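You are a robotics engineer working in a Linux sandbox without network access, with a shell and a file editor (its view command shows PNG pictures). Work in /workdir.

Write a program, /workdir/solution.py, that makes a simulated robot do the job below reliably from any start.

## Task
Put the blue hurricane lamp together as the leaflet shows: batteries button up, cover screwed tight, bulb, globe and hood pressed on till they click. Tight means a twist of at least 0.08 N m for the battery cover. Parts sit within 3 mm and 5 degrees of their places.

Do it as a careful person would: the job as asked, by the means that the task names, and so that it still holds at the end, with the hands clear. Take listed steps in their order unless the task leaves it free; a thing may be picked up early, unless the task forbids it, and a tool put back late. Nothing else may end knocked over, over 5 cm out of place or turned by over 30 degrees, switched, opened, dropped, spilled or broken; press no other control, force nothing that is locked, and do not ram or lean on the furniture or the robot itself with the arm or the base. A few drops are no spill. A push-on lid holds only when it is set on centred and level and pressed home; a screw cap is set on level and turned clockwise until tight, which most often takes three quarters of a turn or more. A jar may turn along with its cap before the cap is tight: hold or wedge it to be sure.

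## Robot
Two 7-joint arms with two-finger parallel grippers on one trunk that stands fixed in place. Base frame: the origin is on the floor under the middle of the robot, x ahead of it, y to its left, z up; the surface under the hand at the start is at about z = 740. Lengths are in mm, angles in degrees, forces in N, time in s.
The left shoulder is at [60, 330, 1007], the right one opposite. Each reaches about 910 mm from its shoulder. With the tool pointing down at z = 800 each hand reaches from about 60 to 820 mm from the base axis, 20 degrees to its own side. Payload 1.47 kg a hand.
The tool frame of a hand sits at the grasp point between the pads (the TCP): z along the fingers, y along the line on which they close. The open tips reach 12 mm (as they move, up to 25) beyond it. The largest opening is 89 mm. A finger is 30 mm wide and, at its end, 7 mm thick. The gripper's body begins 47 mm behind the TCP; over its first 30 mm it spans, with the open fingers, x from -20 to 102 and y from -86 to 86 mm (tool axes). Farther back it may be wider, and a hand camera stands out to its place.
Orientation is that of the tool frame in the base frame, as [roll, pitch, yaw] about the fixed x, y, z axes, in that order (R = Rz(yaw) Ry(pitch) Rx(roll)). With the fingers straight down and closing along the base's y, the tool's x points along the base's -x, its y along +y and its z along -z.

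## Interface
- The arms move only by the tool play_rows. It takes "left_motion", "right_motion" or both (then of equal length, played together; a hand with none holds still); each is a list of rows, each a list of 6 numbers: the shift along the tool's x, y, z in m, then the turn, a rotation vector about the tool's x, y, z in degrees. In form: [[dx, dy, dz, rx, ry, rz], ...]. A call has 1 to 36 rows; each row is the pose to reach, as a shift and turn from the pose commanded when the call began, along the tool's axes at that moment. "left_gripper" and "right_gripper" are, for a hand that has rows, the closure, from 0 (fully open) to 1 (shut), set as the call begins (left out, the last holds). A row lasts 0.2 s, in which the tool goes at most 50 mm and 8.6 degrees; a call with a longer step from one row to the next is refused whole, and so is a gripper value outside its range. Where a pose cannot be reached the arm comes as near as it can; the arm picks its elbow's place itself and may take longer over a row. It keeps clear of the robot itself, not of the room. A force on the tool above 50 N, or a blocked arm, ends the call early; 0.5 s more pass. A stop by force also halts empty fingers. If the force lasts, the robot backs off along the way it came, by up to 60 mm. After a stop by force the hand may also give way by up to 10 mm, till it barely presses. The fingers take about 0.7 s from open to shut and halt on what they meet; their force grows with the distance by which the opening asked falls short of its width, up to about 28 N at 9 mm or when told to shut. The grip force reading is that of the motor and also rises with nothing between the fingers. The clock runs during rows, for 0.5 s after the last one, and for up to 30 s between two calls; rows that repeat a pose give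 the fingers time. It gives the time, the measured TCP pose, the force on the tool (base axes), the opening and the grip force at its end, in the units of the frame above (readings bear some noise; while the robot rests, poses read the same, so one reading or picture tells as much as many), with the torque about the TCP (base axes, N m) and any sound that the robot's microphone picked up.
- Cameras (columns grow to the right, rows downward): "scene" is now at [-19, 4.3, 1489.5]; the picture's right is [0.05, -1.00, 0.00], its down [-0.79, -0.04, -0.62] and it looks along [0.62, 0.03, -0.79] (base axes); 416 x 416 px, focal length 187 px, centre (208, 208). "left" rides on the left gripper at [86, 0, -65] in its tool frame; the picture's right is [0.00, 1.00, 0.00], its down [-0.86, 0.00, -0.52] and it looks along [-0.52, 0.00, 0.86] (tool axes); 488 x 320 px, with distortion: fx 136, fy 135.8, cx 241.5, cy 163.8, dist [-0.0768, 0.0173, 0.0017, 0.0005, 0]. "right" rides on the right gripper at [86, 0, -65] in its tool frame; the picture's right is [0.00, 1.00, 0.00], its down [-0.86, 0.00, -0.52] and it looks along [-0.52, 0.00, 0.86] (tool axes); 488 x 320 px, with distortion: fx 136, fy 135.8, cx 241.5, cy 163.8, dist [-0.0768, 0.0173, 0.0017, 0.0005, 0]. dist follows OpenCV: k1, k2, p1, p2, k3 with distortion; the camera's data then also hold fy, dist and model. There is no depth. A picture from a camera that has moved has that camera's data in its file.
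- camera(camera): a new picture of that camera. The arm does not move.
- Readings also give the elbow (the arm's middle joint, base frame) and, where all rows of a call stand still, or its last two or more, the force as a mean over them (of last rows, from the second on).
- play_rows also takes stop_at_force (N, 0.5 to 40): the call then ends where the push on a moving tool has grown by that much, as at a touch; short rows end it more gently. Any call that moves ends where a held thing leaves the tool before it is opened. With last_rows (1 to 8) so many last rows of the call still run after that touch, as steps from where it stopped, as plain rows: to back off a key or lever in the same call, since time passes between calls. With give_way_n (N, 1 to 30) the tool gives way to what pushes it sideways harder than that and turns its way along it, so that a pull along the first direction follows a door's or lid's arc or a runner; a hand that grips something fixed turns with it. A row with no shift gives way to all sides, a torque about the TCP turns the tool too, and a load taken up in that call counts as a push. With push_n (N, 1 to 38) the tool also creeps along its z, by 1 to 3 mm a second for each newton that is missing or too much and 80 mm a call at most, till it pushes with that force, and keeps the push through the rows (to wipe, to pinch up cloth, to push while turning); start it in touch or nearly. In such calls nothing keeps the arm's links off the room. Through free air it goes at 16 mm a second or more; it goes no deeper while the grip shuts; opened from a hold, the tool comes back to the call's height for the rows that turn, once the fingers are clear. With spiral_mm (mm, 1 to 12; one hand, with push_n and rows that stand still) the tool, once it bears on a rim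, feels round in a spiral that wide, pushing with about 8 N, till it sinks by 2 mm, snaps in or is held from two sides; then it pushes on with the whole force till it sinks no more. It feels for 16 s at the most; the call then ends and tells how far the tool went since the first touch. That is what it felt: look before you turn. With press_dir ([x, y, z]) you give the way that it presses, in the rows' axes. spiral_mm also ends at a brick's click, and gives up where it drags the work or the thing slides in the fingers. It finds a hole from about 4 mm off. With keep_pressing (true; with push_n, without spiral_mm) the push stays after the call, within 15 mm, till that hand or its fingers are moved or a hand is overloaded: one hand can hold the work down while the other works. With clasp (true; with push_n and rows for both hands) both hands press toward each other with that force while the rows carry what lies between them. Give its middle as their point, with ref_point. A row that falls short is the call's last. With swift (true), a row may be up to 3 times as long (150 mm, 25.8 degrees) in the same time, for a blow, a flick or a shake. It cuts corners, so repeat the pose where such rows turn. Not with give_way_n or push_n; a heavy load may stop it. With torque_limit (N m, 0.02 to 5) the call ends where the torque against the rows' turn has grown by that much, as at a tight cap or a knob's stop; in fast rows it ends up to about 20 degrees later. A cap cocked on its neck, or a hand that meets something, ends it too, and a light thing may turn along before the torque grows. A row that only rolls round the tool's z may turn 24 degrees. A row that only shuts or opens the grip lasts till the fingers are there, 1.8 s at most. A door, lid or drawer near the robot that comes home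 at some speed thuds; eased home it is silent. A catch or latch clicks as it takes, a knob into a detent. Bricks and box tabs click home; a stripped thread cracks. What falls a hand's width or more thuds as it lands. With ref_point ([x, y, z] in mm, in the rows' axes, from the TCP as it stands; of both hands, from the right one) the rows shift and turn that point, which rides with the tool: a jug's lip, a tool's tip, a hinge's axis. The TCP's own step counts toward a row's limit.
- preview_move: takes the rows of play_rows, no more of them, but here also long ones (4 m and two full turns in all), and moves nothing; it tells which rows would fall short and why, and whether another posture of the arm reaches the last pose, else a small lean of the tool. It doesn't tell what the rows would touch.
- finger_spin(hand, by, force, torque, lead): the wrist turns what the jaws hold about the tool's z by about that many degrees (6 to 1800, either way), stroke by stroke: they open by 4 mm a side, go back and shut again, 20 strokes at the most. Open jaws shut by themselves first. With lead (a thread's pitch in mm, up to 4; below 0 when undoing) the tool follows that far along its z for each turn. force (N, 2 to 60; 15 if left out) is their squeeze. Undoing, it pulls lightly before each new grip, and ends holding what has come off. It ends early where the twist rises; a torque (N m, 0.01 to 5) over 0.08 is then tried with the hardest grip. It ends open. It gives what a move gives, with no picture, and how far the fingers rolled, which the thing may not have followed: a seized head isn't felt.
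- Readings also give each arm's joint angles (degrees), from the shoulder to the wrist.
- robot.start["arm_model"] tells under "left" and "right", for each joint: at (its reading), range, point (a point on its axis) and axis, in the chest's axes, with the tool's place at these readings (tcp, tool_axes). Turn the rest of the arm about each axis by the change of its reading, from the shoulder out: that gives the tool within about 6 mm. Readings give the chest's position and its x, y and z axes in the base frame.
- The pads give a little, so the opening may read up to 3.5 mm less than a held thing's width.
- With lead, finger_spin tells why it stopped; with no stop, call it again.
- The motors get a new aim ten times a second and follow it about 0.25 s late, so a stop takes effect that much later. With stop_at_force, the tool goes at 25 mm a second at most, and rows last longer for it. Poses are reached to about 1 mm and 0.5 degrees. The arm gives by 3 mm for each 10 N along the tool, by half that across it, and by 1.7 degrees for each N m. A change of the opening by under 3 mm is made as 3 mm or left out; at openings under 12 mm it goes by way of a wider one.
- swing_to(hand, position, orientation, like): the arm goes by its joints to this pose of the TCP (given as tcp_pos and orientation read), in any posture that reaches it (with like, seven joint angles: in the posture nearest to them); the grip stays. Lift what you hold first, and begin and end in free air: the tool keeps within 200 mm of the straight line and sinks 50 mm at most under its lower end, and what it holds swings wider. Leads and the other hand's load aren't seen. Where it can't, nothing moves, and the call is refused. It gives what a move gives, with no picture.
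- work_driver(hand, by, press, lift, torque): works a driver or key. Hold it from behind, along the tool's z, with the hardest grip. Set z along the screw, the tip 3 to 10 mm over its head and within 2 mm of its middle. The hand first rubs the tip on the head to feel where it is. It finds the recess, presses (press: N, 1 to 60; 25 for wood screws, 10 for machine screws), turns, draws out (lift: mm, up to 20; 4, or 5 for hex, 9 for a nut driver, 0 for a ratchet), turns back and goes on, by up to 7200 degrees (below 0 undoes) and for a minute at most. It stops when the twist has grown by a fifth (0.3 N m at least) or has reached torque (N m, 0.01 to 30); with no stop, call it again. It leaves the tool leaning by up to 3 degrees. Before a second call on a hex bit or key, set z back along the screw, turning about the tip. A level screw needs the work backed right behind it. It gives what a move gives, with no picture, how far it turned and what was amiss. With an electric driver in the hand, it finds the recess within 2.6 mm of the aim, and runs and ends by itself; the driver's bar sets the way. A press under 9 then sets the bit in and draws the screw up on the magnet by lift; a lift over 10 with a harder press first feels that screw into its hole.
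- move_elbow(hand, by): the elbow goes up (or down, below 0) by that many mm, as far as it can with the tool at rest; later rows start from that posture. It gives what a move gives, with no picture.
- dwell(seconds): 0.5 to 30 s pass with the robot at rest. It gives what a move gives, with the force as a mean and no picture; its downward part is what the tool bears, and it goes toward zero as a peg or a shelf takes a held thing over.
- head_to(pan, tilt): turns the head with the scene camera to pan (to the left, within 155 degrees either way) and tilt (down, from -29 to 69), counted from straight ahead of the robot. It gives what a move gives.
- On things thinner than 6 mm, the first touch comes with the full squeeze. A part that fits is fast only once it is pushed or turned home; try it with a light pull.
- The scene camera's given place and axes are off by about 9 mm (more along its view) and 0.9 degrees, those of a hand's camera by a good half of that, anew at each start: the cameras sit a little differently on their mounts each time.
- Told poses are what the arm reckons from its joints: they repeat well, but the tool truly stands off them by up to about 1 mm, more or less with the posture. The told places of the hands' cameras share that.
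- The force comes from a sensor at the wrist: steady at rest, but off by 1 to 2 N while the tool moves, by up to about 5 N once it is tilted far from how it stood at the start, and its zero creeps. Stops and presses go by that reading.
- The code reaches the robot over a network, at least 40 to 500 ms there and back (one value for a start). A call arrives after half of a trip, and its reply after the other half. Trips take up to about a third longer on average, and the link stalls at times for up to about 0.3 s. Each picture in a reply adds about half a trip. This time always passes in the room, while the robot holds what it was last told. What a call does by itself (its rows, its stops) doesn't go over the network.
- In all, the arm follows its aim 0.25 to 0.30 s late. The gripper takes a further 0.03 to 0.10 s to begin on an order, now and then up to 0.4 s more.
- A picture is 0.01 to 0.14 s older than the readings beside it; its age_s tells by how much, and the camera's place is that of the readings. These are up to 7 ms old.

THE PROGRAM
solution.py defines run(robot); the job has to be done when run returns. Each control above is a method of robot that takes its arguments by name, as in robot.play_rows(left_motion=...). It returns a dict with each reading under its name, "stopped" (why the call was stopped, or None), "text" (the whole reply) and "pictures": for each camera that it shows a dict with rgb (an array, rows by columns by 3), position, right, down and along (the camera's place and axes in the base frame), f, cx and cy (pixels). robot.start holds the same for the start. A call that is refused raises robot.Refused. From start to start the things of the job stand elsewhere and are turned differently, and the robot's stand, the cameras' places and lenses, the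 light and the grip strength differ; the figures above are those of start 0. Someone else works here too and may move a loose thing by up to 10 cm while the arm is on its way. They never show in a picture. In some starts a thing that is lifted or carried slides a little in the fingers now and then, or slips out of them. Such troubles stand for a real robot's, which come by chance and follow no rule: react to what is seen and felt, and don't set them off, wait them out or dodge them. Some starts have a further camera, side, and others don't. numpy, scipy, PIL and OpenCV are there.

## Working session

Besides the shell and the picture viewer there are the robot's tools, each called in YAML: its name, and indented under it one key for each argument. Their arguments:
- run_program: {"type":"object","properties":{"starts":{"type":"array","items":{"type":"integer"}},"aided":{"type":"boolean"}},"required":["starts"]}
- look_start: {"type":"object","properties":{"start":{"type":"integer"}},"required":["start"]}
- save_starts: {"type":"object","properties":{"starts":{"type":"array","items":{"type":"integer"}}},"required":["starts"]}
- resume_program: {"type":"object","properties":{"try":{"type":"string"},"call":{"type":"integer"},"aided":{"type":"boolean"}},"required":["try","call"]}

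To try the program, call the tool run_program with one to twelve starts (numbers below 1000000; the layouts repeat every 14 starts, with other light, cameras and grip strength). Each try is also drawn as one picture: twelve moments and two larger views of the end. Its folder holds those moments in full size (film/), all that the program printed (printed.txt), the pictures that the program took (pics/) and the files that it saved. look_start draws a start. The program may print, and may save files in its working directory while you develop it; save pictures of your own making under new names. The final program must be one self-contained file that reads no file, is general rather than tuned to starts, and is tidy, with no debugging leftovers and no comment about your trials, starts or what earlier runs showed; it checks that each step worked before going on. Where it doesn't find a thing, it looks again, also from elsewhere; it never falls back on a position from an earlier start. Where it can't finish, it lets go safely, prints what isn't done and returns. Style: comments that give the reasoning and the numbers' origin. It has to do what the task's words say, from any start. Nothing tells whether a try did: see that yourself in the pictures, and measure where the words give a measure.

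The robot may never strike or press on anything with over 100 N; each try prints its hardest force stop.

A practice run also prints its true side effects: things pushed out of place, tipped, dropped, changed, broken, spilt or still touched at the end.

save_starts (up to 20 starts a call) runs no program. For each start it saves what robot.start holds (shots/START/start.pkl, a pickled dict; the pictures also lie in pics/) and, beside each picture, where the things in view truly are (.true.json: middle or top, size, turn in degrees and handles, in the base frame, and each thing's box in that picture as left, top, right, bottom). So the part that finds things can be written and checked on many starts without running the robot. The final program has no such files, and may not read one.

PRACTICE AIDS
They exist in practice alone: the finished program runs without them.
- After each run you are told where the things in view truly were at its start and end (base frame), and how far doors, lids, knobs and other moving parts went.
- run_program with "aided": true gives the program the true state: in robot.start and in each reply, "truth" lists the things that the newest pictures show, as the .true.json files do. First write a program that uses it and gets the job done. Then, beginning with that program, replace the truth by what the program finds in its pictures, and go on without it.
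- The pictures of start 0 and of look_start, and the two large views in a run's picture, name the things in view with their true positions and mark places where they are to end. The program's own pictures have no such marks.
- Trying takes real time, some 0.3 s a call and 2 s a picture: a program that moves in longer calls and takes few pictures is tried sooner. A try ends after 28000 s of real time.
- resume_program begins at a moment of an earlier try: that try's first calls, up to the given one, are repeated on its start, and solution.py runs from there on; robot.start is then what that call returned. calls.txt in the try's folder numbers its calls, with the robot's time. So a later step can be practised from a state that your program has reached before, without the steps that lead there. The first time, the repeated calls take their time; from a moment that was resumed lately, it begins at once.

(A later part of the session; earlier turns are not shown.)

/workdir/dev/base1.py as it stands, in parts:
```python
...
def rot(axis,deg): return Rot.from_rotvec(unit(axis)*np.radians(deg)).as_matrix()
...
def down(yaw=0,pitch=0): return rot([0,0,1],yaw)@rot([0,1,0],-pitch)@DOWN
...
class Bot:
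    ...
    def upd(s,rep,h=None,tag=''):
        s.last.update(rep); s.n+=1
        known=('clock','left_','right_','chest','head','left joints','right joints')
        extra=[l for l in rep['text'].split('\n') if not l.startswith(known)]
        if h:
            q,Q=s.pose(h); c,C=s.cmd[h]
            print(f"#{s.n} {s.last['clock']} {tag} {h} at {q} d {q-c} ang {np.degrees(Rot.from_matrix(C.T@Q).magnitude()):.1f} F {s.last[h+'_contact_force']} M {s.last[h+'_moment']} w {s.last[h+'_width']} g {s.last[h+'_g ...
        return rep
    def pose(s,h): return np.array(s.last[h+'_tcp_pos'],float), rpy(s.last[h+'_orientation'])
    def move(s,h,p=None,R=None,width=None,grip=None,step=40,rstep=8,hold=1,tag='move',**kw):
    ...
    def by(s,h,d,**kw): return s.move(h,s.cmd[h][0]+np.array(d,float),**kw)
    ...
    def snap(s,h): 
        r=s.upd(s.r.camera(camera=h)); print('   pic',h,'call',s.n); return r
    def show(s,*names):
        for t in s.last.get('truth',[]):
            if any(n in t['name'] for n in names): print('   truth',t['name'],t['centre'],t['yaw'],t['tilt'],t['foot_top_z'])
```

resume_program:
  try: "runs/006_start0"
  call: 68
  aided: true

```text
start 0: the program ran to its end; ended at 171 s after 33 calls; force stops 0; side effects: lamp cover is still touched; picture: runs/007_start0/film.png
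truly, at the start (base frame, mm): lamp base middle [535.0, 66.0, 760.0], turned -145.0 degrees; yellow battery middle [353.0, 275.0, 770.0], turned -63.0 degrees; yellow battery middle [627.0, 339.0, 770.0], turned -43.0 degrees; yellow battery middle [489.0, 260.0, 770.0], turned 31.0 degrees; battery cover middle [468.0, -112.0, 773.0], turned -151.0 degrees; lamp bulb middle [423.0, 132.0, 751.0], turned -55.0 degrees; lamp globe middle [590.0, 216.0, 769.0], turned 7.0 degrees; lamp hood middle [671.0, -108.0, 763.0], turned 119.0 degrees; driftwood stick middle [590.0, 505.0, 747.0], turned 1.0 degrees; driftwood stick middle [600.0, 565.0, 747.0], turned -2.0 degrees
truly, at the end (base frame, mm): lamp base middle [535.0, 66.0, 760.0], turned -145.0 degrees; yellow battery middle [514.0, 65.0, 777.0], turned -78.0 degrees; yellow battery middle [544.0, 87.0, 777.0], turned 3.0 degrees; yellow battery middle [548.0, 48.0, 777.0], turned 136.0 degrees; battery cover middle [535.0, 66.0, 808.0], turned -71.0 degrees; lamp bulb middle [423.0, 132.0, 751.0], turned -55.0 degrees; lamp globe middle [590.0, 216.0, 769.0], turned 7.0 degrees; lamp hood middle [671.0, -108.0, 763.0], turned 119.0 degrees; bulb holder middle [680.0, 40.0, 748.0], turned -90.0 degrees; driftwood stick middle [590.0, 505.0, 747.0], turned 1.0 degrees; leaflet middle [889.0, 100.0, 873.0], turned -90.0 degrees; driftwood stick middle [600.0, 565.0, 747.0], turned -2.0 degrees; driftwood stick middle [620.0, 625.0, 747.0], turned -2.0 degrees
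86  23  61 -34] 
   pic right call 23
   truth lamp base [535.0, 66.0, 760.0] -145.0 0 [740.0, 780.0]
   truth battery cover [535.0, 66.0, 810.0] 79.0 0 [777.0, 843.0]
#24 159.7 turn right at [536.6  66.3 853.8] d [ 0.2 -0.3 -0.3] ang 0.5 F [3.0, 1.5, 3.4] M [-0.09, -0.13, 0.01] w 31.3 g 28.2 j [ 67  41 -37  86  27  62  -5] 
   pic right call 25
   truth lamp base [535.0, 66.0, 760.0] -145.0 0 [740.0, 780.0]
   truth battery cover [535.0, 66.0, 809.0] 49.0 0 [776.0, 842.0]
#26 162.5 turn right at [536.2  66.  853.6] d [-0.4 -0.3 -0.2] ang 0.3 F [2.7, -0.8, 4.1] M [-0.07, 0.09, 0.01] w 31.3 g 27.6 j [ 70  43 -41  86  30  63  23] 
   pic right call 27
   truth lamp base [535.0, 66.0, 760.0] -145.0 0 [740.0, 780.0]
   truth battery cover [535.0, 66.0, 809.0] 19.0 0 [776.0, 842.0]
#28 165.2 turn right at [536.   65.6 853.3] d [-0.2 -0.4 -0.3] ang 0.2 F [2.6, -0.5, 4.1] M [-0.09, 0.08, 0.0] w 31.3 g 27.7 j [ 73  44 -46  86  33  64  51] 
   pic right call 29
   truth lamp base [535.0, 66.0, 760.0] -145.0 0 [740.0, 780.0]
   truth battery cover [535.0, 66.0, 809.0] -11.0 0 [776.0, 842.0]
#30 167.8 turn right at [535.9  65.4 852.9] d [-0.1 -0.2 -0.4] ang 0.3 F [0.2, -1.4, 4.6] M [-0.04, 0.06, 0.01] w 31.3 g 28.1 j [ 75  46 -49  85  37  66  79] 
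   pic right call 31
   truth lamp base [535.0, 66.0, 760.0] -145.0 0 [740.0, 780.0]
   truth battery cover [535.0, 66.0, 808.0] -41.0 0 [775.0, 841.0]
#32 170.5 turn right at [535.4  65.3 852.5] d [-0.5 -0.1 -0.4] ang 0.2 F [1.1, -0.5, 3.1] M [-0.06, 0.04, 0.0] w 31.3 g 27.9 j [ 77  48 -53  85  40  67 107] 
   pic right call 33
   truth lamp base [535.0, 66.0, 760.0] -145.0 0 [740.0, 780.0]
   truth battery cover [535.0, 66.0, 808.0] -71.0 0 [775.0, 841.0]
clock: 170.5
left_tcp_pos: [419.9, 399.8, 1000.2]
left_orientation: [179.9, 0.1, -179.8]
left_contact_force: [-0.1, 0.5, 0.3]
left_moment: [-0.08, -0.02, 0.0]
left_width: 42.1
left_grip_force: 0.0
left_joint angles: [33.4, -27.7, -37.6, 132.0, -17.6, 71.3, -175.0]
left_elbow: [-4.9, 410.9, 1286.0]
right_tcp_pos: [535.4, 65.3, 852.5]
right_orientation: [180.0, -0.1, -89.8]
right_contact_force: [1.1, -0.5, 3.1]
right_moment: [-0.06, 0.04, 0.0]
right_width: 31.3
right_grip_force: 27.9
right_joint angles: [77.1, 48.5, -53.2, 84.8, 40.5, 67.3, 107.1]
right_elbow: [155.2, -105.1, 1177.8]
right joints allow a turn about the tool's z of: [70.0, -310.0]
chest position: [0.1, -0.0, 1007.1]
chest axes: [[1.0, 0.0, 0.0], [0.0, 1.0, 0.0], [0.0, 0.0, 1.0]]
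head pan, tilt: [3.0, 51.9]
```

```bash
cd /workdir; grep -E "^#|truth battery cover" runs/007_start0/printed.txt | sed -e 's/ j \[[^]]*\]//' | cut -c1-210 | head -22
cat > dev/e5.py <<'E'
def run(robot):
    b=Bot(robot); L,Rt='left','right'
    b.move(Rt,width=44,hold=3); b.by(Rt,[0,0,1.5]); b.move(Rt,R=down(180)); b.move(Rt,R=down(90)); b.move(Rt,R=down(30)); b.by(Rt,[0,0,-1.5]);b.move(Rt,grip=1,hold=4)
    b.move(Rt,push_n=8,hold=3)
    for k in range(10):
        r=b.move(Rt,R=b.cmd[Rt][1]@rot(Z,30),push_n=8,torque_limit=0.15,rstep=3,tag='turn')
        b.snap(Rt); b.show('cover','base')
        if r['stopped']: break
    b.upd(robot.dwell(seconds=1),Rt,'dwell')
    for k in range(4):
        r=b.move(Rt,R=b.cmd[Rt][1]@rot(Z,5),push_n=15,rstep=1,tag='turn')
        b.snap(Rt); b.show('cover','base')
E
cat dev/base1.py dev/e5.py > solution.py
```

```text
#1 123.1 swing left at [ 420.1  400.5 1000. ] d [0.1 0.5 0. ] ang 0.4 F [-0.2, 0.5, 0.3] M [-0.06, -0.03, 0.0] w 42.1 g 0.1 
#2 125.2 move right at [ 467.9 -111.9  876.6] d [-0.1  0.1  0. ] ang 0.1 F [-0.4, 0.1, 0.4] M [-0.03, -0.02, -0.01] w 49.9 g 0.0 
#3 128.7 move right at [ 467.4 -112.5  817.1] d [-0.6 -0.5  0.5] ang 0.1 F [0.1, 0.6, 0.1] M [-0.09, 0.03, 0.0] w 49.9 g 0.2 
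#4 130.9 move right at [ 467.4 -112.6  817.4] d [-0.6 -0.6  0.8] ang 0.1 F [0.1, 0.1, 0.7] M [-0.03, 0.02, -0.01] w 31.3 g 27.4 
#6 133.3 move right at [ 468.  -112.1  906.7] d [ 0.  -0.1  0.1] ang 0.1 F [-0.1, 0.3, -0.8] M [-0.05, 0.0, -0.01] w 31.3 g 28.3 
#8 136.4 move right at [534.7  65.4 906.6] d [-0.3 -0.3  0. ] ang 0.3 F [-0.5, -0.2, -0.8] M [0.04, -0.07, -0.01] w 31.3 g 28.0 
#10 139.5 move right at [534.9  65.5 866.6] d [-0.1 -0.2  0. ] ang 0.3 F [0.0, 0.2, -0.8] M [-0.01, 0.01, 0.0] w 31.3 g 28.0 
#11 141.7 move right at [534.9  65.2 855.8] d [-0.1 -0.5 19.2] ang 0.2 F [-0.4, -1.2, -0.5] M [0.15, 0.04, -0.01] w 31.3 g 27.5 ["stopped in row 7 (right hand): the force on the tool changed by as much as was a
   truth battery cover [535.0, 66.0, 811.0] -131.0 0 [778.0, 844.0]
#13 143.7 move right at [535.   65.3 855.8] d [0.1 0.1 0. ] ang 0.0 F [-2.9, -4.5, 4.5] M [0.07, 0.1, 0.01] w 31.3 g 27.0 
#14 145.9 turn right at [535.   65.7 855.5] d [ 0.   0.4 -0.3] ang 0.4 F [-2.8, -2.7, 4.3] M [-0.08, -0.06, 0.0] w 31.3 g 28.0 
   truth battery cover [535.0, 66.0, 811.0] -160.0 0 [778.0, 844.0]
#16 148.8 turn right at [535.1  66.2 855.2] d [ 0.1  0.5 -0.3] ang 0.3 F [-3.0, -2.9, 4.3] M [-0.11, 0.0, 0.0] w 31.3 g 27.6 
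   truth battery cover [535.0, 66.0, 811.0] 169.0 0 [778.0, 844.0]
#18 151.5 turn right at [535.4  66.6 854.8] d [ 0.3  0.4 -0.4] ang 0.3 F [-0.2, -0.5, 4.8] M [-0.16, 0.12, 0.01] w 31.3 g 27.7 
   truth battery cover [535.0, 66.0, 810.0] 140.0 0 [777.0, 843.0]
#20 154.2 turn right at [535.8  66.8 854.4] d [ 0.4  0.2 -0.4] ang 0.2 F [0.4, -0.4, 4.8] M [-0.1, 0.11, 0.0] w 31.3 g 28.1 
   truth battery cover [535.0, 66.0, 810.0] 110.0 0 [777.0, 843.0]
#22 157.1 turn right at [536.4  66.6 854.1] d [ 0.6 -0.2 -0.3] ang 0.1 F [-1.1, -0.8, 5.7] M [-0.13, -0.19, 0.0] w 31.3 g 28.0 
   truth battery cover [535.0, 66.0, 810.0] 79.0 0 [777.0, 843.0]
#24 159.7 turn right at [536.6  66.3 853.8] d [ 0.2 -0.3 -0.3] ang 0.5 F [3.0, 1.5, 3.4] M [-0.09, -0.13, 0.01] w 31.3 g 28.2 
   truth battery cover [535.0, 66.0, 809.0] 49.0 0 [776.0, 842.0]
```

resume_program:
  try: "runs/007_start0"
  call: 101
  aided: true

```text
start 0: the program ran to its end; ended at 214 s after 37 calls; force stops 0; side effects: lamp cover is still touched; picture: runs/008_start0/film.png
truly, at the start (base frame, mm): lamp base middle [535.0, 66.0, 760.0], turned -145.0 degrees; yellow battery middle [353.0, 275.0, 770.0], turned -63.0 degrees; yellow battery middle [627.0, 339.0, 770.0], turned -43.0 degrees; yellow battery middle [489.0, 260.0, 770.0], turned 31.0 degrees; battery cover middle [468.0, -112.0, 773.0], turned -151.0 degrees; lamp bulb middle [423.0, 132.0, 751.0], turned -55.0 degrees; lamp globe middle [590.0, 216.0, 769.0], turned 7.0 degrees; lamp hood middle [671.0, -108.0, 763.0], turned 119.0 degrees; driftwood stick middle [590.0, 505.0, 747.0], turned 1.0 degrees; driftwood stick middle [600.0, 565.0, 747.0], turned -2.0 degrees
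truly, at the end (base frame, mm): lamp base middle [536.0, 66.0, 760.0], turned -145.0 degrees; yellow battery middle [515.0, 65.0, 777.0], turned -78.0 degrees; yellow battery middle [545.0, 87.0, 777.0], turned 2.0 degrees; yellow battery middle [549.0, 48.0, 777.0], turned 136.0 degrees; battery cover middle [536.0, 66.0, 808.0], turned -93.0 degrees; lamp bulb middle [423.0, 132.0, 751.0], turned -55.0 degrees; lamp globe middle [590.0, 216.0, 769.0], turned 7.0 degrees; lamp hood middle [671.0, -108.0, 763.0], turned 119.0 degrees; bulb holder middle [680.0, 40.0, 748.0], turned -90.0 degrees; driftwood stick middle [590.0, 505.0, 747.0], turned 1.0 degrees; leaflet middle [889.0, 100.0, 873.0], turned -90.0 degrees; driftwood stick middle [600.0, 565.0, 747.0], turned -2.0 degrees; driftwood stick middle [620.0, 625.0, 747.0], turned -2.0 degrees
#27 205.1 turn right at [535.3  66.1 850.1] d [0.1 0.  0. ] ang 30.0 F [-0.8, 2.5, 4.9] M [0.17, -0.01, 0.0] w 31.3 g 27.8 j [  87   88 -101   83   90  101  175] ['right hand out of reach, approached as far as the arm can: row 1 (row 1: joint 7 at its end (1 is at the shoulder); short by 0.0 mm and 3.0 degrees)']
   pic right call 28
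   truth lamp base [536.0, 66.0, 760.0] -145.0 0 [740.0, 780.0]
   truth battery cover [536.0, 66.0, 808.0] -93.0 0 [775.0, 841.0]
#29 207.4 dwell right at [535.3  66.  850.1] d [ 0.  -0.1  0. ] ang 0.0 F [-0.8, 2.4, 4.8] M [0.16, -0.01, 0.0] w 31.3 g 27.8 j [  87   88 -101   83   90  101  175] 
#30 208.5 turn right at [535.3  66.  850.1] d [ 0.  -0.1  0. ] ang 5.0 F [-0.6, 2.4, 4.9] M [0.16, 0.0, 0.01] w 31.3 g 27.8 j [  87   88 -101   83   90  101  175] ['right hand out of reach, approached as far as the arm can: row 1 (row 1: joint 7 at its end (1 is at the shoulder); short by 0.0 mm and 1.0 degrees)']
   pic right call 31
   truth lamp base [536.0, 66.0, 760.0] -145.0 0 [740.0, 780.0]
   truth battery cover [536.0, 66.0, 808.0] -93.0 0 [775.0, 841.0]
#32 210.0 turn right at [535.3  66.  850.1] d [0. 0. 0.] ang 5.0 F [0.1, 4.3, 6.0] M [0.12, 0.03, -0.03] w 31.3 g 28.0 j [  87   88 -101   83   90  101  175] ['right hand out of reach, approached as far as the arm can: row 1 (row 1: joint 7 at its end (1 is at the shoulder); short by 0.0 mm and 1.0 degrees)']
   pic right call 33
   truth lamp base [536.0, 66.0, 760.0] -145.0 0 [740.0, 780.0]
   truth battery cover [536.0, 66.0, 808.0] -93.0 0 [775.0, 841.0]
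#34 211.5 turn right at [535.2  65.9 850.1] d [-0.1 -0.1  0. ] ang 5.0 F [-0.2, 4.1, 5.7] M [0.12, 0.0, -0.02] w 31.3 g 27.7 j [  86   89 -103   83   91  102  175] ['right hand out of reach, approached as far as the arm can: row 1 (row 1: joint 7 at its end (1 is at the shoulder); short by 0.0 mm and 1.0 degrees)']
   pic right call 35
   truth lamp base [536.0, 66.0, 760.0] -145.0 0 [740.0, 780.0]
   truth battery cover [536.0, 66.0, 808.0] -93.0 0 [775.0, 841.0]
#36 213.0 turn right at [535.3  65.9 850.1] d [0.1 0.  0. ] ang 5.0 F [-0.1, 3.8, 5.7] M [0.13, 0.03, -0.01] w 31.3 g 28.2 j [  86   89 -103   83   91  102  175] ['right hand out of reach, approached as far as the arm can: row 1 (row 1: joint 7 at its end (1 is at the shoulder); short by 0.0 mm and 1.0 degrees)']
   pic right call 37
   truth lamp base [536.0, 66.0, 760.0] -145.0 0 [740.0, 780.0]
   truth battery cover [536.0, 66.0, 808.0] -93.0 0 [775.0, 841.0]
```

```bash
cd /workdir; grep -E "^#|truth battery cover" runs/008_start0/printed.txt | cut -c1-260 | head -16
```

```text
#1 173.2 move right at [535.7  65.3 852.4] d [0.1 0.  0. ] ang 0.0 F [-0.1, 0.1, 0.2] M [-0.01, 0.0, -0.01] w 43.7 g 0.2 j [ 77  48 -53  85  40  67 107] 
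#2 174.4 move right at [534.4  65.2 851.4] d [-1.2 -0.1 -2.5] ang 0.0 F [-0.2, 0.2, -0.2] M [-0.01, -0.02, 0.0] w 43.7 g 0.1 j [ 77  48 -53  85  40  67 107] 
#3 177.9 move right at [535.5  65.5 851.3] d [-0.1  0.2 -2.6] ang 0.2 F [-0.6, 0.1, 0.2] M [-0.01, -0.08, 0.0] w 43.7 g 0.1 j [ 67  41 -37  86  27  62  25] 
#4 181.3 move right at [535.   65.5 851.5] d [-0.6  0.2 -2.4] ang 0.2 F [-0.2, 0.1, 0.4] M [0.0, -0.03, -0.01] w 43.7 g 0.1 j [ 77  48 -52  86  40  66 108] 
#5 184.0 move right at [535.2  65.3 851.3] d [-0.4  0.  -2.6] ang 0.1 F [-0.3, -0.2, 0.3] M [0.04, -0.03, 0.0] w 43.7 g 0.0 j [ 81  54 -62  84  49  71 164] 
#6 185.2 move right at [535.1  65.4 850.5] d [-0.5  0.1 -1.9] ang 0.1 F [-0.5, 0.0, 0.1] M [0.01, -0.05, 0.0] w 43.7 g 0.1 j [ 81  54 -62  84  49  71 164] 
#7 187.4 move right at [535.   66.  850.4] d [-0.6  0.7 -2. ] ang 0.2 F [-1.1, 2.1, 0.5] M [0.04, -0.02, -0.01] w 31.3 g 28.1 j [ 81  54 -62  84  49  71 164] 
#8 189.1 move right at [535.1  66.  850.3] d [-0.5  0.7 -2.1] ang 0.2 F [-4.5, -0.4, 8.6] M [-0.01, 0.09, -0.01] w 31.3 g 27.9 j [ 81  54 -62  84  49  71 164] 
#9 191.6 turn right at [535.5  66.3 850.2] d [ 0.4  0.3 -0.1] ang 8.7 F [-1.6, 2.4, 5.4] M [0.18, 0.04, -0.04] w 31.3 g 27.8 j [ 88  78 -91  83  79  92 176] ['right hand out of reach, approached as far as the arm can: row 8 (row 8: joint 7 at its end (1 is at 
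   truth battery cover [536.0, 67.0, 808.0] -93.0 0 [775.0, 841.0]
#11 193.0 turn right at [535.2  66.3 850.1] d [-0.3  0.  -0.1] ang 30.1 F [-0.5, 3.1, 4.8] M [0.16, 0.02, -0.03] w 31.3 g 27.4 j [  87   88 -101   83   90  101  175] ['right hand out of reach, approached as far as the arm can: row 1 (row 1: joint 7 at its end 
   truth battery cover [536.0, 67.0, 808.0] -93.0 0 [775.0, 841.0]
#13 194.5 turn right at [535.2  66.3 850.1] d [0. 0. 0.] ang 30.0 F [-0.6, 2.9, 4.8] M [0.17, 0.01, -0.03] w 31.3 g 27.0 j [  87   88 -101   83   90  101  175] ['right hand out of reach, approached as far as the arm can: row 1 (row 1: joint 7 at its end (1 is 
   truth battery cover [536.0, 67.0, 808.0] -93.0 0 [775.0, 841.0]
#15 196.0 turn right at [535.2  66.3 850.1] d [0. 0. 0.] ang 30.0 F [-0.7, 2.9, 4.7] M [0.16, 0.0, -0.01] w 31.3 g 27.9 j [  87   88 -101   83   90  101  175] ['right hand out of reach, approached as far as the arm can: row 1 (row 1: joint 7 at its end (1 is a
   truth battery cover [536.0, 67.0, 808.0] -93.0 0 [775.0, 841.0]
```

```bash
cd /workdir; cat > dev/e5.py <<'E'
def run(robot):
    b=Bot(robot); L,Rt='left','right'
    b.by(Rt,[0,0,1.5],width=44,hold=3); b.cmd[Rt]=b.pose(Rt); b.move(Rt,R=down(180)); b.move(Rt,R=down(270)); b.move(Rt,R=down(330));b.move(Rt,grip=1,hold=4)
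    b.move(Rt,push_n=8,hold=3)
    for k in range(10):
        r=b.move(Rt,R=b.cmd[Rt][1]@rot(Z,30),push_n=8,torque_limit=0.15,rstep=3,tag='turn')
        b.snap(Rt); b.show('cover','base')
        if r['stopped']: break
    b.upd(robot.dwell(seconds=1),Rt,'dwell')
    for k in range(4):
        r=b.move(Rt,R=b.cmd[Rt][1]@rot(Z,3),push_n=20,rstep=1,tag='turn')
        b.snap(Rt); b.show('cover','base')
E
cat dev/base1.py dev/e5.py > solution.py
```

```text
(no output)
```

resume_program:
  try: "runs/007_start0"
  call: 101
  aided: true

```text
start 0: the program ran to its end; ended at 232 s after 35 calls; force stops 0; side effects: lamp cover is still touched; picture: runs/009_start0/film.png
truly, at the start (base frame, mm): lamp base middle [535.0, 66.0, 760.0], turned -145.0 degrees; yellow battery middle [353.0, 275.0, 770.0], turned -63.0 degrees; yellow battery middle [627.0, 339.0, 770.0], turned -43.0 degrees; yellow battery middle [489.0, 260.0, 770.0], turned 31.0 degrees; battery cover middle [468.0, -112.0, 773.0], turned -151.0 degrees; lamp bulb middle [423.0, 132.0, 751.0], turned -55.0 degrees; lamp globe middle [590.0, 216.0, 769.0], turned 7.0 degrees; lamp hood middle [671.0, -108.0, 763.0], turned 119.0 degrees; driftwood stick middle [590.0, 505.0, 747.0], turned 1.0 degrees; driftwood stick middle [600.0, 565.0, 747.0], turned -2.0 degrees
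truly, at the end (base frame, mm): lamp base middle [536.0, 67.0, 760.0], turned -145.0 degrees; battery cover middle [536.0, 67.0, 804.0], turned -26.0 degrees; lamp bulb middle [423.0, 132.0, 751.0], turned -55.0 degrees; lamp globe middle [590.0, 216.0, 769.0], turned 7.0 degrees; lamp hood middle [671.0, -108.0, 763.0], turned 119.0 degrees; bulb holder middle [680.0, 40.0, 748.0], turned -90.0 degrees; driftwood stick middle [590.0, 505.0, 747.0], turned 1.0 degrees; leaflet middle [889.0, 100.0, 873.0], turned -90.0 degrees; driftwood stick middle [600.0, 565.0, 747.0], turned -2.0 degrees; driftwood stick middle [620.0, 625.0, 747.0], turned -2.0 degrees
 62  82] 
   pic right call 20
   truth lamp base [535.0, 67.0, 760.0] -145.0 0 [740.0, 780.0]
   truth battery cover [535.0, 67.0, 806.0] 78.0 0 [773.0, 839.0]
#21 214.0 turn right at [535.7  65.5 848.9] d [-0.3 -0.1 -0.4] ang 0.3 F [-1.0, -0.2, 7.9] M [-0.06, 0.08, 0.01] w 31.3 g 28.3 j [ 73  45 -46  86  35  64 110] 
   pic right call 22
   truth lamp base [535.0, 67.0, 760.0] -145.0 0 [740.0, 780.0]
   truth battery cover [535.0, 67.0, 805.0] 48.0 0 [772.0, 838.0]
#23 217.4 turn right at [535.4  65.9 848.3] d [-0.3  0.4 -0.6] ang 0.4 F [-1.0, -0.7, 8.2] M [-0.01, 0.08, 0.01] w 31.3 g 28.1 j [ 76  47 -50  86  38  65 138] 
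   pic right call 24
   truth lamp base [535.0, 67.0, 760.0] -145.0 0 [740.0, 780.0]
   truth battery cover [535.0, 67.0, 805.0] 17.0 0 [772.0, 838.0]
#25 220.9 turn right at [535.1  66.1 847.9] d [-0.3  0.2 -0.4] ang 0.3 F [-3.5, -1.4, 8.7] M [-0.09, 0.02, 0.0] w 31.3 g 28.0 j [ 78  49 -54  85  42  67 166] 
   pic right call 26
   truth lamp base [535.0, 67.0, 760.0] -145.0 0 [740.0, 780.0]
   truth battery cover [535.0, 67.0, 805.0] -13.0 0 [772.0, 838.0]
#27 223.1 dwell right at [535.2  66.2 847.9] d [0.1 0.1 0. ] ang 0.0 F [-3.1, -1.2, 8.5] M [-0.09, 0.05, 0.0] w 31.3 g 28.2 j [ 78  49 -54  86  42  67 166] 
#28 225.0 turn right at [535.5  66.  847.5] d [ 0.4 -0.1 -0.4] ang 0.2 F [-7.1, -4.4, 20.3] M [-0.06, 0.06, 0.02] w 31.3 g 27.7 j [ 78  50 -54  85  42  67 169] 
   pic right call 29
   truth lamp base [536.0, 67.0, 760.0] -145.0 0 [740.0, 780.0]
   truth battery cover [536.0, 67.0, 805.0] -16.0 0 [771.0, 838.0]
#30 227.1 turn right at [535.5  66.  847.4] d [ 0.   0.  -0.1] ang 0.4 F [-5.8, -2.0, 18.6] M [-0.14, 0.13, 0.01] w 31.3 g 27.6 j [ 78  50 -55  86  43  67 172] 
   pic right call 31
   truth lamp base [536.0, 67.0, 760.0] -145.0 0 [740.0, 780.0]
   truth battery cover [536.0, 67.0, 804.0] -20.0 0 [771.0, 838.0]
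#32 229.3 turn right at [535.7  66.2 847.3] d [ 0.2  0.2 -0.1] ang 0.4 F [-6.8, -2.8, 20.0] M [0.05, 0.09, 0.01] w 31.3 g 27.7 j [ 78  50 -55  85  43  67 175] 
   pic right call 33
   truth lamp base [536.0, 67.0, 760.0] -145.0 0 [740.0, 780.0]
   truth battery cover [536.0, 67.0, 804.0] -23.0 0 [771.0, 837.0]
#34 231.6 turn right at [535.7  66.3 847.1] d [ 0.   0.1 -0.2] ang 0.3 F [-6.9, -2.3, 20.4] M [0.0, 0.15, 0.02] w 31.3 g 27.6 j [ 80  52 -59  85  46  69 177] 
   pic right call 35
   truth lamp base [536.0, 67.0, 760.0] -145.0 0 [740.0, 780.0]
   truth battery cover [536.0, 67.0, 804.0] -26.0 0 [771.0, 837.0]
```

```bash
cd /workdir; grep -E "^#|truth (battery cover|lamp base)" runs/009_start0/printed.txt | sed -e 's/ j \[[^]]*\]//' | cut -c1-280 | head -40
```

```text
#1 172.6 move right at [534.3  65.4 851.6] d [-1.2  0.1 -2.7] ang 0.0 F [-0.3, -0.4, 0.2] M [0.07, -0.02, -0.02] w 43.7 g 0.0 
#2 176.1 move right at [534.9  65.4 851.6] d [0.6 0.  0. ] ang 0.4 F [0.0, 0.0, 0.4] M [0.0, 0.01, -0.02] w 43.7 g 0.1 
#3 179.5 move right at [534.4  65.4 851.3] d [ 0.1  0.  -0.3] ang 0.3 F [-0.1, 0.0, 0.0] M [0.01, 0.0, 0.0] w 43.7 g 0.1 
#4 182.1 move right at [534.7  65.4 851.5] d [ 0.4  0.  -0.1] ang 0.4 F [-0.2, -0.4, 0.3] M [0.08, -0.03, -0.01] w 43.7 g 0.1 
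#5 184.4 move right at [535.   65.7 851.7] d [0.7 0.3 0.1] ang 0.4 F [1.1, 1.7, 0.4] M [0.05, -0.05, -0.01] w 31.3 g 27.7 
#6 186.1 move right at [535.1  65.8 851.6] d [0.8 0.4 0. ] ang 0.4 F [-3.0, -2.1, 8.3] M [-0.05, 0.08, 0.0] w 31.3 g 27.7 
#7 189.2 turn right at [535.3  66.2 851.4] d [ 0.2  0.4 -0.2] ang 0.2 F [0.4, 0.7, 7.1] M [-0.1, 0.12, 0.0] w 31.3 g 28.5 
   truth lamp base [535.0, 67.0, 760.0] -145.0 0 [740.0, 780.0]
   truth battery cover [535.0, 67.0, 808.0] -101.0 0 [775.0, 841.0]
#9 192.6 turn right at [535.6  66.3 851. ] d [ 0.3  0.1 -0.4] ang 0.1 F [-0.5, -0.1, 8.1] M [-0.02, 0.1, 0.01] w 31.3 g 27.9 
   truth lamp base [535.0, 67.0, 760.0] -145.0 0 [740.0, 780.0]
   truth battery cover [535.0, 67.0, 807.0] -131.0 0 [774.0, 840.0]
#11 196.3 turn right at [536.   66.3 850.6] d [ 0.4  0.  -0.4] ang 0.3 F [-1.2, -0.8, 8.6] M [0.07, -0.03, 0.01] w 31.3 g 27.9 
   truth lamp base [535.0, 67.0, 760.0] -145.0 0 [740.0, 780.0]
   truth battery cover [535.0, 67.0, 807.0] -161.0 0 [774.0, 840.0]
#13 199.9 turn right at [536.3  66.1 850.2] d [ 0.3 -0.2 -0.4] ang 0.1 F [-1.4, -1.3, 7.2] M [-0.05, -0.05, 0.01] w 31.3 g 27.9 
   truth lamp base [535.0, 67.0, 760.0] -145.0 0 [740.0, 780.0]
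   truth battery cover [535.0, 67.0, 807.0] 168.0 0 [774.0, 840.0]
#15 203.4 turn right at [536.1  65.8 849.9] d [-0.2 -0.3 -0.3] ang 0.1 F [-1.7, -1.3, 9.0] M [-0.09, 0.0, 0.01] w 31.3 g 28.1 
   truth lamp base [535.0, 67.0, 760.0] -145.0 0 [740.0, 780.0]
   truth battery cover [535.0, 67.0, 806.0] 138.0 0 [773.0, 839.0]
#17 207.0 turn right at [536.   65.6 849.5] d [-0.1 -0.2 -0.4] ang 0.3 F [-1.8, -1.2, 7.8] M [-0.01, -0.08, 0.01] w 31.3 g 27.8 
   truth lamp base [535.0, 67.0, 760.0] -145.0 0 [740.0, 780.0]
   truth battery cover [535.0, 67.0, 806.0] 108.0 0 [773.0, 839.0]
#19 210.4 turn right at [536.   65.6 849.3] d [ 0.   0.  -0.2] ang 0.1 F [-1.2, -1.0, 7.8] M [0.06, 0.02, 0.01] w 31.3 g 28.2 
   truth lamp base [535.0, 67.0, 760.0] -145.0 0 [740.0, 780.0]
   truth battery cover [535.0, 67.0, 806.0] 78.0 0 [773.0, 839.0]
#21 214.0 turn right at [535.7  65.5 848.9] d [-0.3 -0.1 -0.4] ang 0.3 F [-1.0, -0.2, 7.9] M [-0.06, 0.08, 0.01] w 31.3 g 28.3 
   truth lamp base [535.0, 67.0, 760.0] -145.0 0 [740.0, 780.0]
   truth battery cover [535.0, 67.0, 805.0] 48.0 0 [772.0, 838.0]
#23 217.4 turn right at [535.4  65.9 848.3] d [-0.3  0.4 -0.6] ang 0.4 F [-1.0, -0.7, 8.2] M [-0.01, 0.08, 0.01] w 31.3 g 28.1 
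   truth lamp base [535.0, 67.0, 760.0] -145.0 0 [740.0, 780.0]
   truth battery cover [535.0, 67.0, 805.0] 17.0 0 [772.0, 838.0]
#25 220.9 turn right at [535.1  66.1 847.9] d [-0.3  0.2 -0.4] ang 0.3 F [-3.5, -1.4, 8.7] M [-0.09, 0.02, 0.0] w 31.3 g 28.0 
   truth lamp base [535.0, 67.0, 760.0] -145.0 0 [740.0, 780.0]
   truth battery cover [535.0, 67.0, 805.0] -13.0 0 [772.0, 838.0]
#27 223.1 dwell right at [535.2  66.2 847.9] d [0.1 0.1 0. ] ang 0.0 F [-3.1, -1.2, 8.5] M [-0.09, 0.05, 0.0] w 31.3 g 28.2 
#28 225.0 turn right at [535.5  66.  847.5] d [ 0.4 -0.1 -0.4] ang 0.2 F [-7.1, -4.4, 20.3] M [-0.06, 0.06, 0.02] w 31.3 g 27.7 
   truth lamp base [536.0, 67.0, 760.0] -145.0 0 [740.0, 780.0]
   truth battery cover [536.0, 67.0, 805.0] -16.0 0 [771.0, 838.0]
```

```bash
cd /workdir; cat > dev/e5.py <<'E'
def run(robot):
    b=Bot(robot); L,Rt='left','right'
    b.by(Rt,[0,0,6.5],width=44,hold=3); b.cmd[Rt]=b.pose(Rt)
    for k in range(3): b.move(Rt,R=b.cmd[Rt][1]@rot(Z,-105),rstep=20)
    b.move(Rt,grip=1,hold=4)
    b.move(Rt,push_n=12,hold=3)
    for k in range(5):
        r=b.move(Rt,R=b.cmd[Rt][1]@rot(Z,60),push_n=12,torque_limit=0.15,rstep=3,tag='turn')
        b.snap(Rt); b.show('cover','base')
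        if r['stopped']: break
    b.upd(robot.dwell(seconds=1),Rt,'dwell')
    for k in range(4):
        r=b.move(Rt,R=b.cmd[Rt][1]@rot(Z,2),push_n=20,rstep=1,tag='turn')
        b.snap(Rt); b.show('cover','base')
E
cat dev/base1.py dev/e5.py > solution.py
```

```text
(no output)
```

resume_program:
  try: "runs/009_start0"
  call: 136
  aided: true

```text
start 0: the program ran to its end; ended at 282 s after 25 calls; force stops 0; side effects: lamp cover is still touched; picture: runs/010_start0/film.png
truly, at the start (base frame, mm): lamp base middle [535.0, 66.0, 760.0], turned -145.0 degrees; yellow battery middle [353.0, 275.0, 770.0], turned -63.0 degrees; yellow battery middle [627.0, 339.0, 770.0], turned -43.0 degrees; yellow battery middle [489.0, 260.0, 770.0], turned 31.0 degrees; battery cover middle [468.0, -112.0, 773.0], turned -151.0 degrees; lamp bulb middle [423.0, 132.0, 751.0], turned -55.0 degrees; lamp globe middle [590.0, 216.0, 769.0], turned 7.0 degrees; lamp hood middle [671.0, -108.0, 763.0], turned 119.0 degrees; driftwood stick middle [590.0, 505.0, 747.0], turned 1.0 degrees; driftwood stick middle [600.0, 565.0, 747.0], turned -2.0 degrees
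truly, at the end (base frame, mm): lamp base middle [536.0, 67.0, 760.0], turned -145.0 degrees; battery cover middle [536.0, 67.0, 804.0], turned -22.0 degrees; lamp bulb middle [423.0, 132.0, 751.0], turned -55.0 degrees; lamp globe middle [590.0, 216.0, 769.0], turned 7.0 degrees; lamp hood middle [671.0, -108.0, 763.0], turned 119.0 degrees; bulb holder middle [680.0, 40.0, 748.0], turned -90.0 degrees; driftwood stick middle [590.0, 505.0, 747.0], turned 1.0 degrees; leaflet middle [889.0, 100.0, 873.0], turned -90.0 degrees; driftwood stick middle [600.0, 565.0, 747.0], turned -2.0 degrees; driftwood stick middle [620.0, 625.0, 747.0], turned -2.0 degrees
8  -4] 
   pic right call 10
   truth lamp base [536.0, 67.0, 760.0] -145.0 0 [740.0, 780.0]
   truth battery cover [536.0, 67.0, 807.0] 166.0 0 [774.0, 840.0]
#11 260.2 turn right at [537.3  66.2 841.7] d [ 0.2 -1.  -0.6] ang 0.4 F [-1.0, -2.2, 12.3] M [-0.15, -0.08, 0.01] w 31.3 g 27.0 j [ 65  41 -34  86  25  60  52] 
   pic right call 12
   truth lamp base [536.0, 67.0, 760.0] -145.0 0 [740.0, 780.0]
   truth battery cover [536.0, 67.0, 806.0] 106.0 0 [773.0, 839.0]
#13 265.6 turn right at [536.2  65.3 840.9] d [-1.1 -0.9 -0.8] ang 0.2 F [-1.9, -2.1, 12.1] M [-0.12, 0.12, 0.01] w 31.3 g 27.9 j [ 71  45 -43  86  33  62 108] 
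   pic right call 14
   truth lamp base [536.0, 67.0, 760.0] -145.0 0 [740.0, 780.0]
   truth battery cover [536.0, 67.0, 805.0] 46.0 0 [772.0, 838.0]
#15 271.1 turn right at [535.1  66.2 840.3] d [-1.1  0.9 -0.6] ang 0.3 F [-3.8, -1.7, 11.4] M [-0.14, 0.0, 0.02] w 31.3 g 27.6 j [ 76  49 -52  86  40  66 164] 
   pic right call 16
   truth lamp base [536.0, 67.0, 760.0] -145.0 0 [740.0, 780.0]
   truth battery cover [536.0, 67.0, 805.0] -14.0 0 [772.0, 838.0]
#17 273.4 dwell right at [535.1  66.3 840.3] d [0.  0.1 0. ] ang 0.0 F [-3.7, -1.7, 11.3] M [-0.13, 0.01, 0.01] w 31.3 g 28.1 j [ 76  49 -52  86  40  65 164] 
#18 274.9 turn right at [535.2  66.4 840.3] d [0.1 0.2 0. ] ang 0.1 F [-7.2, -4.0, 19.4] M [-0.21, 0.16, 0.01] w 31.3 g 28.1 j [ 77  49 -52  86  41  66 166] 
   pic right call 19
   truth lamp base [536.0, 67.0, 760.0] -145.0 0 [740.0, 780.0]
   truth battery cover [536.0, 67.0, 805.0] -16.0 0 [771.0, 838.0]
#20 277.0 turn right at [535.3  66.4 840.2] d [ 0.1  0.  -0.1] ang 0.2 F [-7.4, -2.7, 20.6] M [-0.27, 0.13, 0.01] w 31.3 g 27.4 j [ 77  49 -52  86  41  66 168] 
   pic right call 21
   truth lamp base [536.0, 67.0, 760.0] -145.0 0 [740.0, 780.0]
   truth battery cover [536.0, 67.0, 804.0] -18.0 0 [771.0, 838.0]
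#22 279.1 turn right at [535.3  66.5 840.2] d [0.  0.1 0. ] ang 0.1 F [-7.2, -2.8, 20.5] M [-0.25, 0.14, 0.01] w 31.3 g 28.0 j [ 77  49 -52  86  41  66 170] 
   pic right call 23
   truth lamp base [536.0, 67.0, 760.0] -145.0 0 [740.0, 780.0]
   truth battery cover [536.0, 67.0, 804.0] -20.0 0 [771.0, 838.0]
#24 281.1 turn right at [535.4  66.6 840.2] d [0.1 0.1 0. ] ang 0.2 F [-5.7, -2.9, 20.0] M [-0.16, -0.1, 0.02] w 31.3 g 28.3 j [ 77  49 -53  86  42  66 172] 
   pic right call 25
   truth lamp base [536.0, 67.0, 760.0] -145.0 0 [740.0, 780.0]
   truth battery cover [536.0, 67.0, 804.0] -22.0 0 [771.0, 837.0]
```

```bash
cd /workdir; grep -E "^#|truth (battery cover|lamp base)" runs/010_start0/printed.txt | sed -e 's/ j \[[^]]*\]//' | cut -c1-380 | head -22
```

```text
#1 233.7 move right at [535.4  65.5 840.3] d [ -0.5  -1.  -13.3] ang 0.3 F [1.1, 0.5, -3.1] M [0.05, -0.11, -0.01] w 44.4 g 0.2 
#2 235.9 move right at [535.   65.7 841.6] d [-0.4  0.2  1.3] ang 0.3 F [0.6, 0.1, 0.1] M [0.02, -0.12, 0.0] w 43.9 g 0.0 
#3 238.1 move right at [535.6  66.4 841.6] d [0.2 0.9 1.3] ang 0.5 F [2.2, 0.7, 0.7] M [0.03, -0.11, -0.01] w 44.4 g 0.2 
#4 240.4 move right at [535.6  65.1 841.7] d [ 0.2 -0.4  1.4] ang 0.4 F [1.9, -0.2, 2.3] M [0.08, -0.13, 0.01] w 44.4 g 0.1 
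#5 242.6 move right at [535.2  66.9 843.8] d [-0.2  1.4  3.5] ang 0.1 F [1.1, 0.8, 4.3] M [0.0, -0.09, -0.01] w 31.3 g 28.1 
#6 244.3 move right at [535.3  67.  843.8] d [-0.1  1.5  3.5] ang 0.2 F [-3.7, -3.2, 13.2] M [-0.13, 0.11, -0.05] w 31.3 g 28.0 
#7 249.4 turn right at [536.1  67.6 842.8] d [ 0.8  0.6 -1. ] ang 0.4 F [-1.8, -0.7, 12.6] M [-0.06, 0.13, 0.01] w 31.3 g 28.0 
   truth lamp base [536.0, 67.0, 760.0] -145.0 0 [740.0, 780.0]
   truth battery cover [536.0, 67.0, 807.0] -134.0 0 [774.0, 840.0]
#9 254.8 turn right at [537.1  67.2 842.3] d [ 1.  -0.4 -0.5] ang 0.4 F [-1.3, -1.5, 13.2] M [-0.17, -0.08, 0.01] w 31.3 g 27.5 
   truth lamp base [536.0, 67.0, 760.0] -145.0 0 [740.0, 780.0]
   truth battery cover [536.0, 67.0, 807.0] 166.0 0 [774.0, 840.0]
#11 260.2 turn right at [537.3  66.2 841.7] d [ 0.2 -1.  -0.6] ang 0.4 F [-1.0, -2.2, 12.3] M [-0.15, -0.08, 0.01] w 31.3 g 27.0 
   truth lamp base [536.0, 67.0, 760.0] -145.0 0 [740.0, 780.0]
   truth battery cover [536.0, 67.0, 806.0] 106.0 0 [773.0, 839.0]
#13 265.6 turn right at [536.2  65.3 840.9] d [-1.1 -0.9 -0.8] ang 0.2 F [-1.9, -2.1, 12.1] M [-0.12, 0.12, 0.01] w 31.3 g 27.9 
   truth lamp base [536.0, 67.0, 760.0] -145.0 0 [740.0, 780.0]
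   truth battery cover [536.0, 67.0, 805.0] 46.0 0 [772.0, 838.0]
#15 271.1 turn right at [535.1  66.2 840.3] d [-1.1  0.9 -0.6] ang 0.3 F [-3.8, -1.7, 11.4] M [-0.14, 0.0, 0.02] w 31.3 g 27.6 
   truth lamp base [536.0, 67.0, 760.0] -145.0 0 [740.0, 780.0]
   truth battery cover [536.0, 67.0, 805.0] -14.0 0 [772.0, 838.0]
#17 273.4 dwell right at [535.1  66.3 840.3] d [0.  0.1 0. ] ang 0.0 F [-3.7, -1.7, 11.3] M [-0.13, 0.01, 0.01] w 31.3 g 28.1 
```

```bash
cd /workdir
cat > dev/e5.py <<'E'
def run(robot):
    b=Bot(robot); L,Rt='left','right'
    b.move(Rt,push_n=1,hold=6,tag='unload')
    b.by(Rt,[0,0,1.5],width=42,hold=3); b.cmd[Rt]=b.pose(Rt)
    for k in range(3): b.move(Rt,R=b.cmd[Rt][1]@rot(Z,-105),rstep=20)
    b.move(Rt,grip=1,hold=4)
    b.by(Rt,[0,0,-7],step=2,hold=3)
    for k in range(5):
        r=b.move(Rt,b.cmd[Rt][0]-[0,0,4/6],R=b.cmd[Rt][1]@rot(Z,60),torque_limit=0.15,rstep=3,tag='turn')
        b.snap(Rt); b.show('cover','base')
        if r['stopped']: break
    b.upd(robot.dwell(seconds=1),Rt,'dwell')
    for k in range(4):
        r=b.move(Rt,R=b.cmd[Rt][1]@rot(Z,2),rstep=1,hold=3,tag='turn')
        b.snap(Rt); b.show('cover','base')
E
cat dev/base1.py dev/e5.py > solution.py
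```

```text
(no output)
```

resume_program:
  try: "runs/009_start0"
  call: 136
  aided: true

```text
start 0: the program ran to its end; ended at 270 s after 20 calls; force stops 0; side effects: lamp cover is still touched; picture: runs/011_start0/film.png
truly, at the start (base frame, mm): lamp base middle [535.0, 66.0, 760.0], turned -145.0 degrees; yellow battery middle [353.0, 275.0, 770.0], turned -63.0 degrees; yellow battery middle [627.0, 339.0, 770.0], turned -43.0 degrees; yellow battery middle [489.0, 260.0, 770.0], turned 31.0 degrees; battery cover middle [468.0, -112.0, 773.0], turned -151.0 degrees; lamp bulb middle [423.0, 132.0, 751.0], turned -55.0 degrees; lamp globe middle [590.0, 216.0, 769.0], turned 7.0 degrees; lamp hood middle [671.0, -108.0, 763.0], turned 119.0 degrees; driftwood stick middle [590.0, 505.0, 747.0], turned 1.0 degrees; driftwood stick middle [600.0, 565.0, 747.0], turned -2.0 degrees
truly, at the end (base frame, mm): lamp base middle [536.0, 67.0, 760.0], turned -149.0 degrees; battery cover middle [536.0, 67.0, 803.0], turned -135.0 degrees; lamp bulb middle [423.0, 132.0, 751.0], turned -55.0 degrees; lamp globe middle [590.0, 216.0, 769.0], turned 7.0 degrees; lamp hood middle [671.0, -108.0, 763.0], turned 119.0 degrees; bulb holder middle [680.0, 40.0, 748.0], turned -90.0 degrees; driftwood stick middle [590.0, 505.0, 747.0], turned 1.0 degrees; leaflet middle [889.0, 100.0, 873.0], turned -90.0 degrees; driftwood stick middle [600.0, 565.0, 747.0], turned -2.0 degrees; driftwood stick middle [620.0, 625.0, 747.0], turned -2.0 degrees
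.0 j [  45   35   -7   88    5   57 -116] 
#6 244.6 move right at [535.5  66.5 848.4] d [0.8 1.2 0.5] ang 0.2 F [0.9, 2.3, -0.2] M [-0.06, -0.05, -0.01] w 32.0 g 27.9 j [  45   36   -7   87    5   57 -116] 
#7 246.9 move right at [535.5  66.5 848.4] d [0.8 1.2 7.5] ang 0.4 F [-2.1, -0.5, 9.4] M [-0.14, 0.06, 0.0] w 32.0 g 28.3 j [  45   36   -7   88    5   57 -116] 
#8 251.9 turn right at [536.4  67.1 847.3] d [1.7 1.8 7.1] ang 0.6 F [-1.1, -0.2, 8.8] M [0.09, -0.11, 0.02] w 32.0 g 27.9 j [ 55  37 -20  87  14  58 -61] 
   pic right call 9
   truth lamp base [536.0, 67.0, 760.0] -145.0 0 [740.0, 780.0]
   truth battery cover [536.0, 67.0, 804.0] -86.0 0 [771.0, 837.0]
#10 258.2 turn right at [537.1  67.  846.7] d [2.4 1.7 7.1] ang 14.3 F [-0.7, 0.5, 0.6] M [-0.03, -0.06, -0.09] w 32.0 g 27.7 j [ 60  39 -27  87  19  59 -18] ['stopped in row 17 (right hand): the torque grew by the amount asked; the commanded pose is now the measured one']
   pic right call 11
   truth lamp base [536.0, 67.0, 760.0] -145.0 0 [740.0, 780.0]
   truth battery cover [536.0, 67.0, 803.0] -130.0 0 [770.0, 836.0]
#12 260.4 dwell right at [537.1  67.  846.7] d [0. 0. 0.] ang 0.0 F [-0.2, 0.6, 0.3] M [-0.05, -0.04, -0.08] w 32.0 g 28.2 j [ 60  39 -27  87  19  59 -19] 
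#13 262.3 turn right at [537.1  67.  846.7] d [0. 0. 0.] ang 0.8 F [-0.5, -0.1, 0.4] M [-0.02, -0.04, 0.31] w 32.0 g 28.2 j [ 60  39 -27  87  19  59 -17] 
   pic right call 14
   truth lamp base [536.0, 67.0, 760.0] -145.0 0 [740.0, 780.0]
   truth battery cover [536.0, 67.0, 803.0] -131.0 0 [770.0, 836.0]
#15 264.7 turn right at [537.1  67.1 846.7] d [0.  0.1 0. ] ang 0.7 F [0.0, 0.0, 0.0] M [-0.01, -0.02, 0.32] w 32.0 g 27.9 j [ 60  39 -27  87  20  59 -16] 
   pic right call 16
   truth lamp base [536.0, 67.0, 760.0] -147.0 0 [740.0, 780.0]
   truth battery cover [536.0, 67.0, 803.0] -133.0 0 [770.0, 836.0]
#17 266.9 turn right at [537.   66.9 846.6] d [-0.1 -0.1 -0.1] ang 0.9 F [-0.4, 0.0, 0.4] M [0.01, -0.05, 0.3] w 32.0 g 28.5 j [ 61  39 -27  87  20  59 -14] 
   pic right call 18
   truth lamp base [536.0, 67.0, 760.0] -148.0 0 [740.0, 780.0]
   truth battery cover [536.0, 67.0, 803.0] -134.0 0 [770.0, 836.0]
#19 269.4 turn right at [537.   66.9 846.6] d [-0.1 -0.1 -0.1] ang 0.7 F [-0.3, 0.3, 0.4] M [-0.03, -0.07, 0.29] w 31.5 g 28.6 j [ 61  39 -28  87  20  59 -12] 
   pic right call 20
   truth lamp base [536.0, 67.0, 760.0] -149.0 0 [740.0, 780.0]
   truth battery cover [536.0, 67.0, 803.0] -135.0 0 [770.0, 836.0]
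```

```bash
cd /workdir; grep -E "^#|truth (battery cover|lamp base)" runs/011_start0/printed.txt | sed -e 's/ j \[[^]]*\]//' | cut -c1-380 | head -24
```

```text
#1 234.3 unload right at [535.8  66.4 847.5] d [ 0.  -0.1  0. ] ang 0.1 F [1.7, 2.3, 0.7] M [0.21, -0.14, 0.01] w 30.8 g 27.9 
#2 235.9 move right at [534.7  65.3 847.9] d [-1.1 -1.1 -1.1] ang 0.5 F [-0.1, 0.2, 0.0] M [-0.03, 0.01, -0.01] w 42.3 g 0.0 
#3 238.1 move right at [534.9  65.1 847.9] d [ 0.2 -0.2  0. ] ang 0.3 F [-0.4, -0.2, 0.2] M [0.03, -0.04, 0.0] w 42.3 g 0.0 
#4 240.4 move right at [534.4  65.6 847.9] d [-0.3  0.3  0. ] ang 0.1 F [-0.3, -0.4, 0.2] M [0.07, -0.02, -0.01] w 42.3 g 0.1 
#5 242.6 move right at [534.9  65.4 848.2] d [0.2 0.1 0.3] ang 0.3 F [-0.4, -0.1, 0.2] M [0.01, -0.06, 0.0] w 42.3 g 0.0 
#6 244.6 move right at [535.5  66.5 848.4] d [0.8 1.2 0.5] ang 0.2 F [0.9, 2.3, -0.2] M [-0.06, -0.05, -0.01] w 32.0 g 27.9 
#7 246.9 move right at [535.5  66.5 848.4] d [0.8 1.2 7.5] ang 0.4 F [-2.1, -0.5, 9.4] M [-0.14, 0.06, 0.0] w 32.0 g 28.3 
#8 251.9 turn right at [536.4  67.1 847.3] d [1.7 1.8 7.1] ang 0.6 F [-1.1, -0.2, 8.8] M [0.09, -0.11, 0.02] w 32.0 g 27.9 
   truth lamp base [536.0, 67.0, 760.0] -145.0 0 [740.0, 780.0]
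   truth battery cover [536.0, 67.0, 804.0] -86.0 0 [771.0, 837.0]
#10 258.2 turn right at [537.1  67.  846.7] d [2.4 1.7 7.1] ang 14.3 F [-0.7, 0.5, 0.6] M [-0.03, -0.06, -0.09] w 32.0 g 27.7 ['stopped in row 17 (right hand): the torque grew by the amount asked; the commanded pose is now the measured one']
   truth lamp base [536.0, 67.0, 760.0] -145.0 0 [740.0, 780.0]
   truth battery cover [536.0, 67.0, 803.0] -130.0 0 [770.0, 836.0]
#12 260.4 dwell right at [537.1  67.  846.7] d [0. 0. 0.] ang 0.0 F [-0.2, 0.6, 0.3] M [-0.05, -0.04, -0.08] w 32.0 g 28.2 
#13 262.3 turn right at [537.1  67.  846.7] d [0. 0. 0.] ang 0.8 F [-0.5, -0.1, 0.4] M [-0.02, -0.04, 0.31] w 32.0 g 28.2 
   truth lamp base [536.0, 67.0, 760.0] -145.0 0 [740.0, 780.0]
   truth battery cover [536.0, 67.0, 803.0] -131.0 0 [770.0, 836.0]
#15 264.7 turn right at [537.1  67.1 846.7] d [0.  0.1 0. ] ang 0.7 F [0.0, 0.0, 0.0] M [-0.01, -0.02, 0.32] w 32.0 g 27.9 
   truth lamp base [536.0, 67.0, 760.0] -147.0 0 [740.0, 780.0]
   truth battery cover [536.0, 67.0, 803.0] -133.0 0 [770.0, 836.0]
#17 266.9 turn right at [537.   66.9 846.6] d [-0.1 -0.1 -0.1] ang 0.9 F [-0.4, 0.0, 0.4] M [0.01, -0.05, 0.3] w 32.0 g 28.5 
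   truth lamp base [536.0, 67.0, 760.0] -148.0 0 [740.0, 780.0]
   truth battery cover [536.0, 67.0, 803.0] -134.0 0 [770.0, 836.0]
#19 269.4 turn right at [537.   66.9 846.6] d [-0.1 -0.1 -0.1] ang 0.7 F [-0.3, 0.3, 0.4] M [-0.03, -0.07, 0.29] w 31.5 g 28.6 
```

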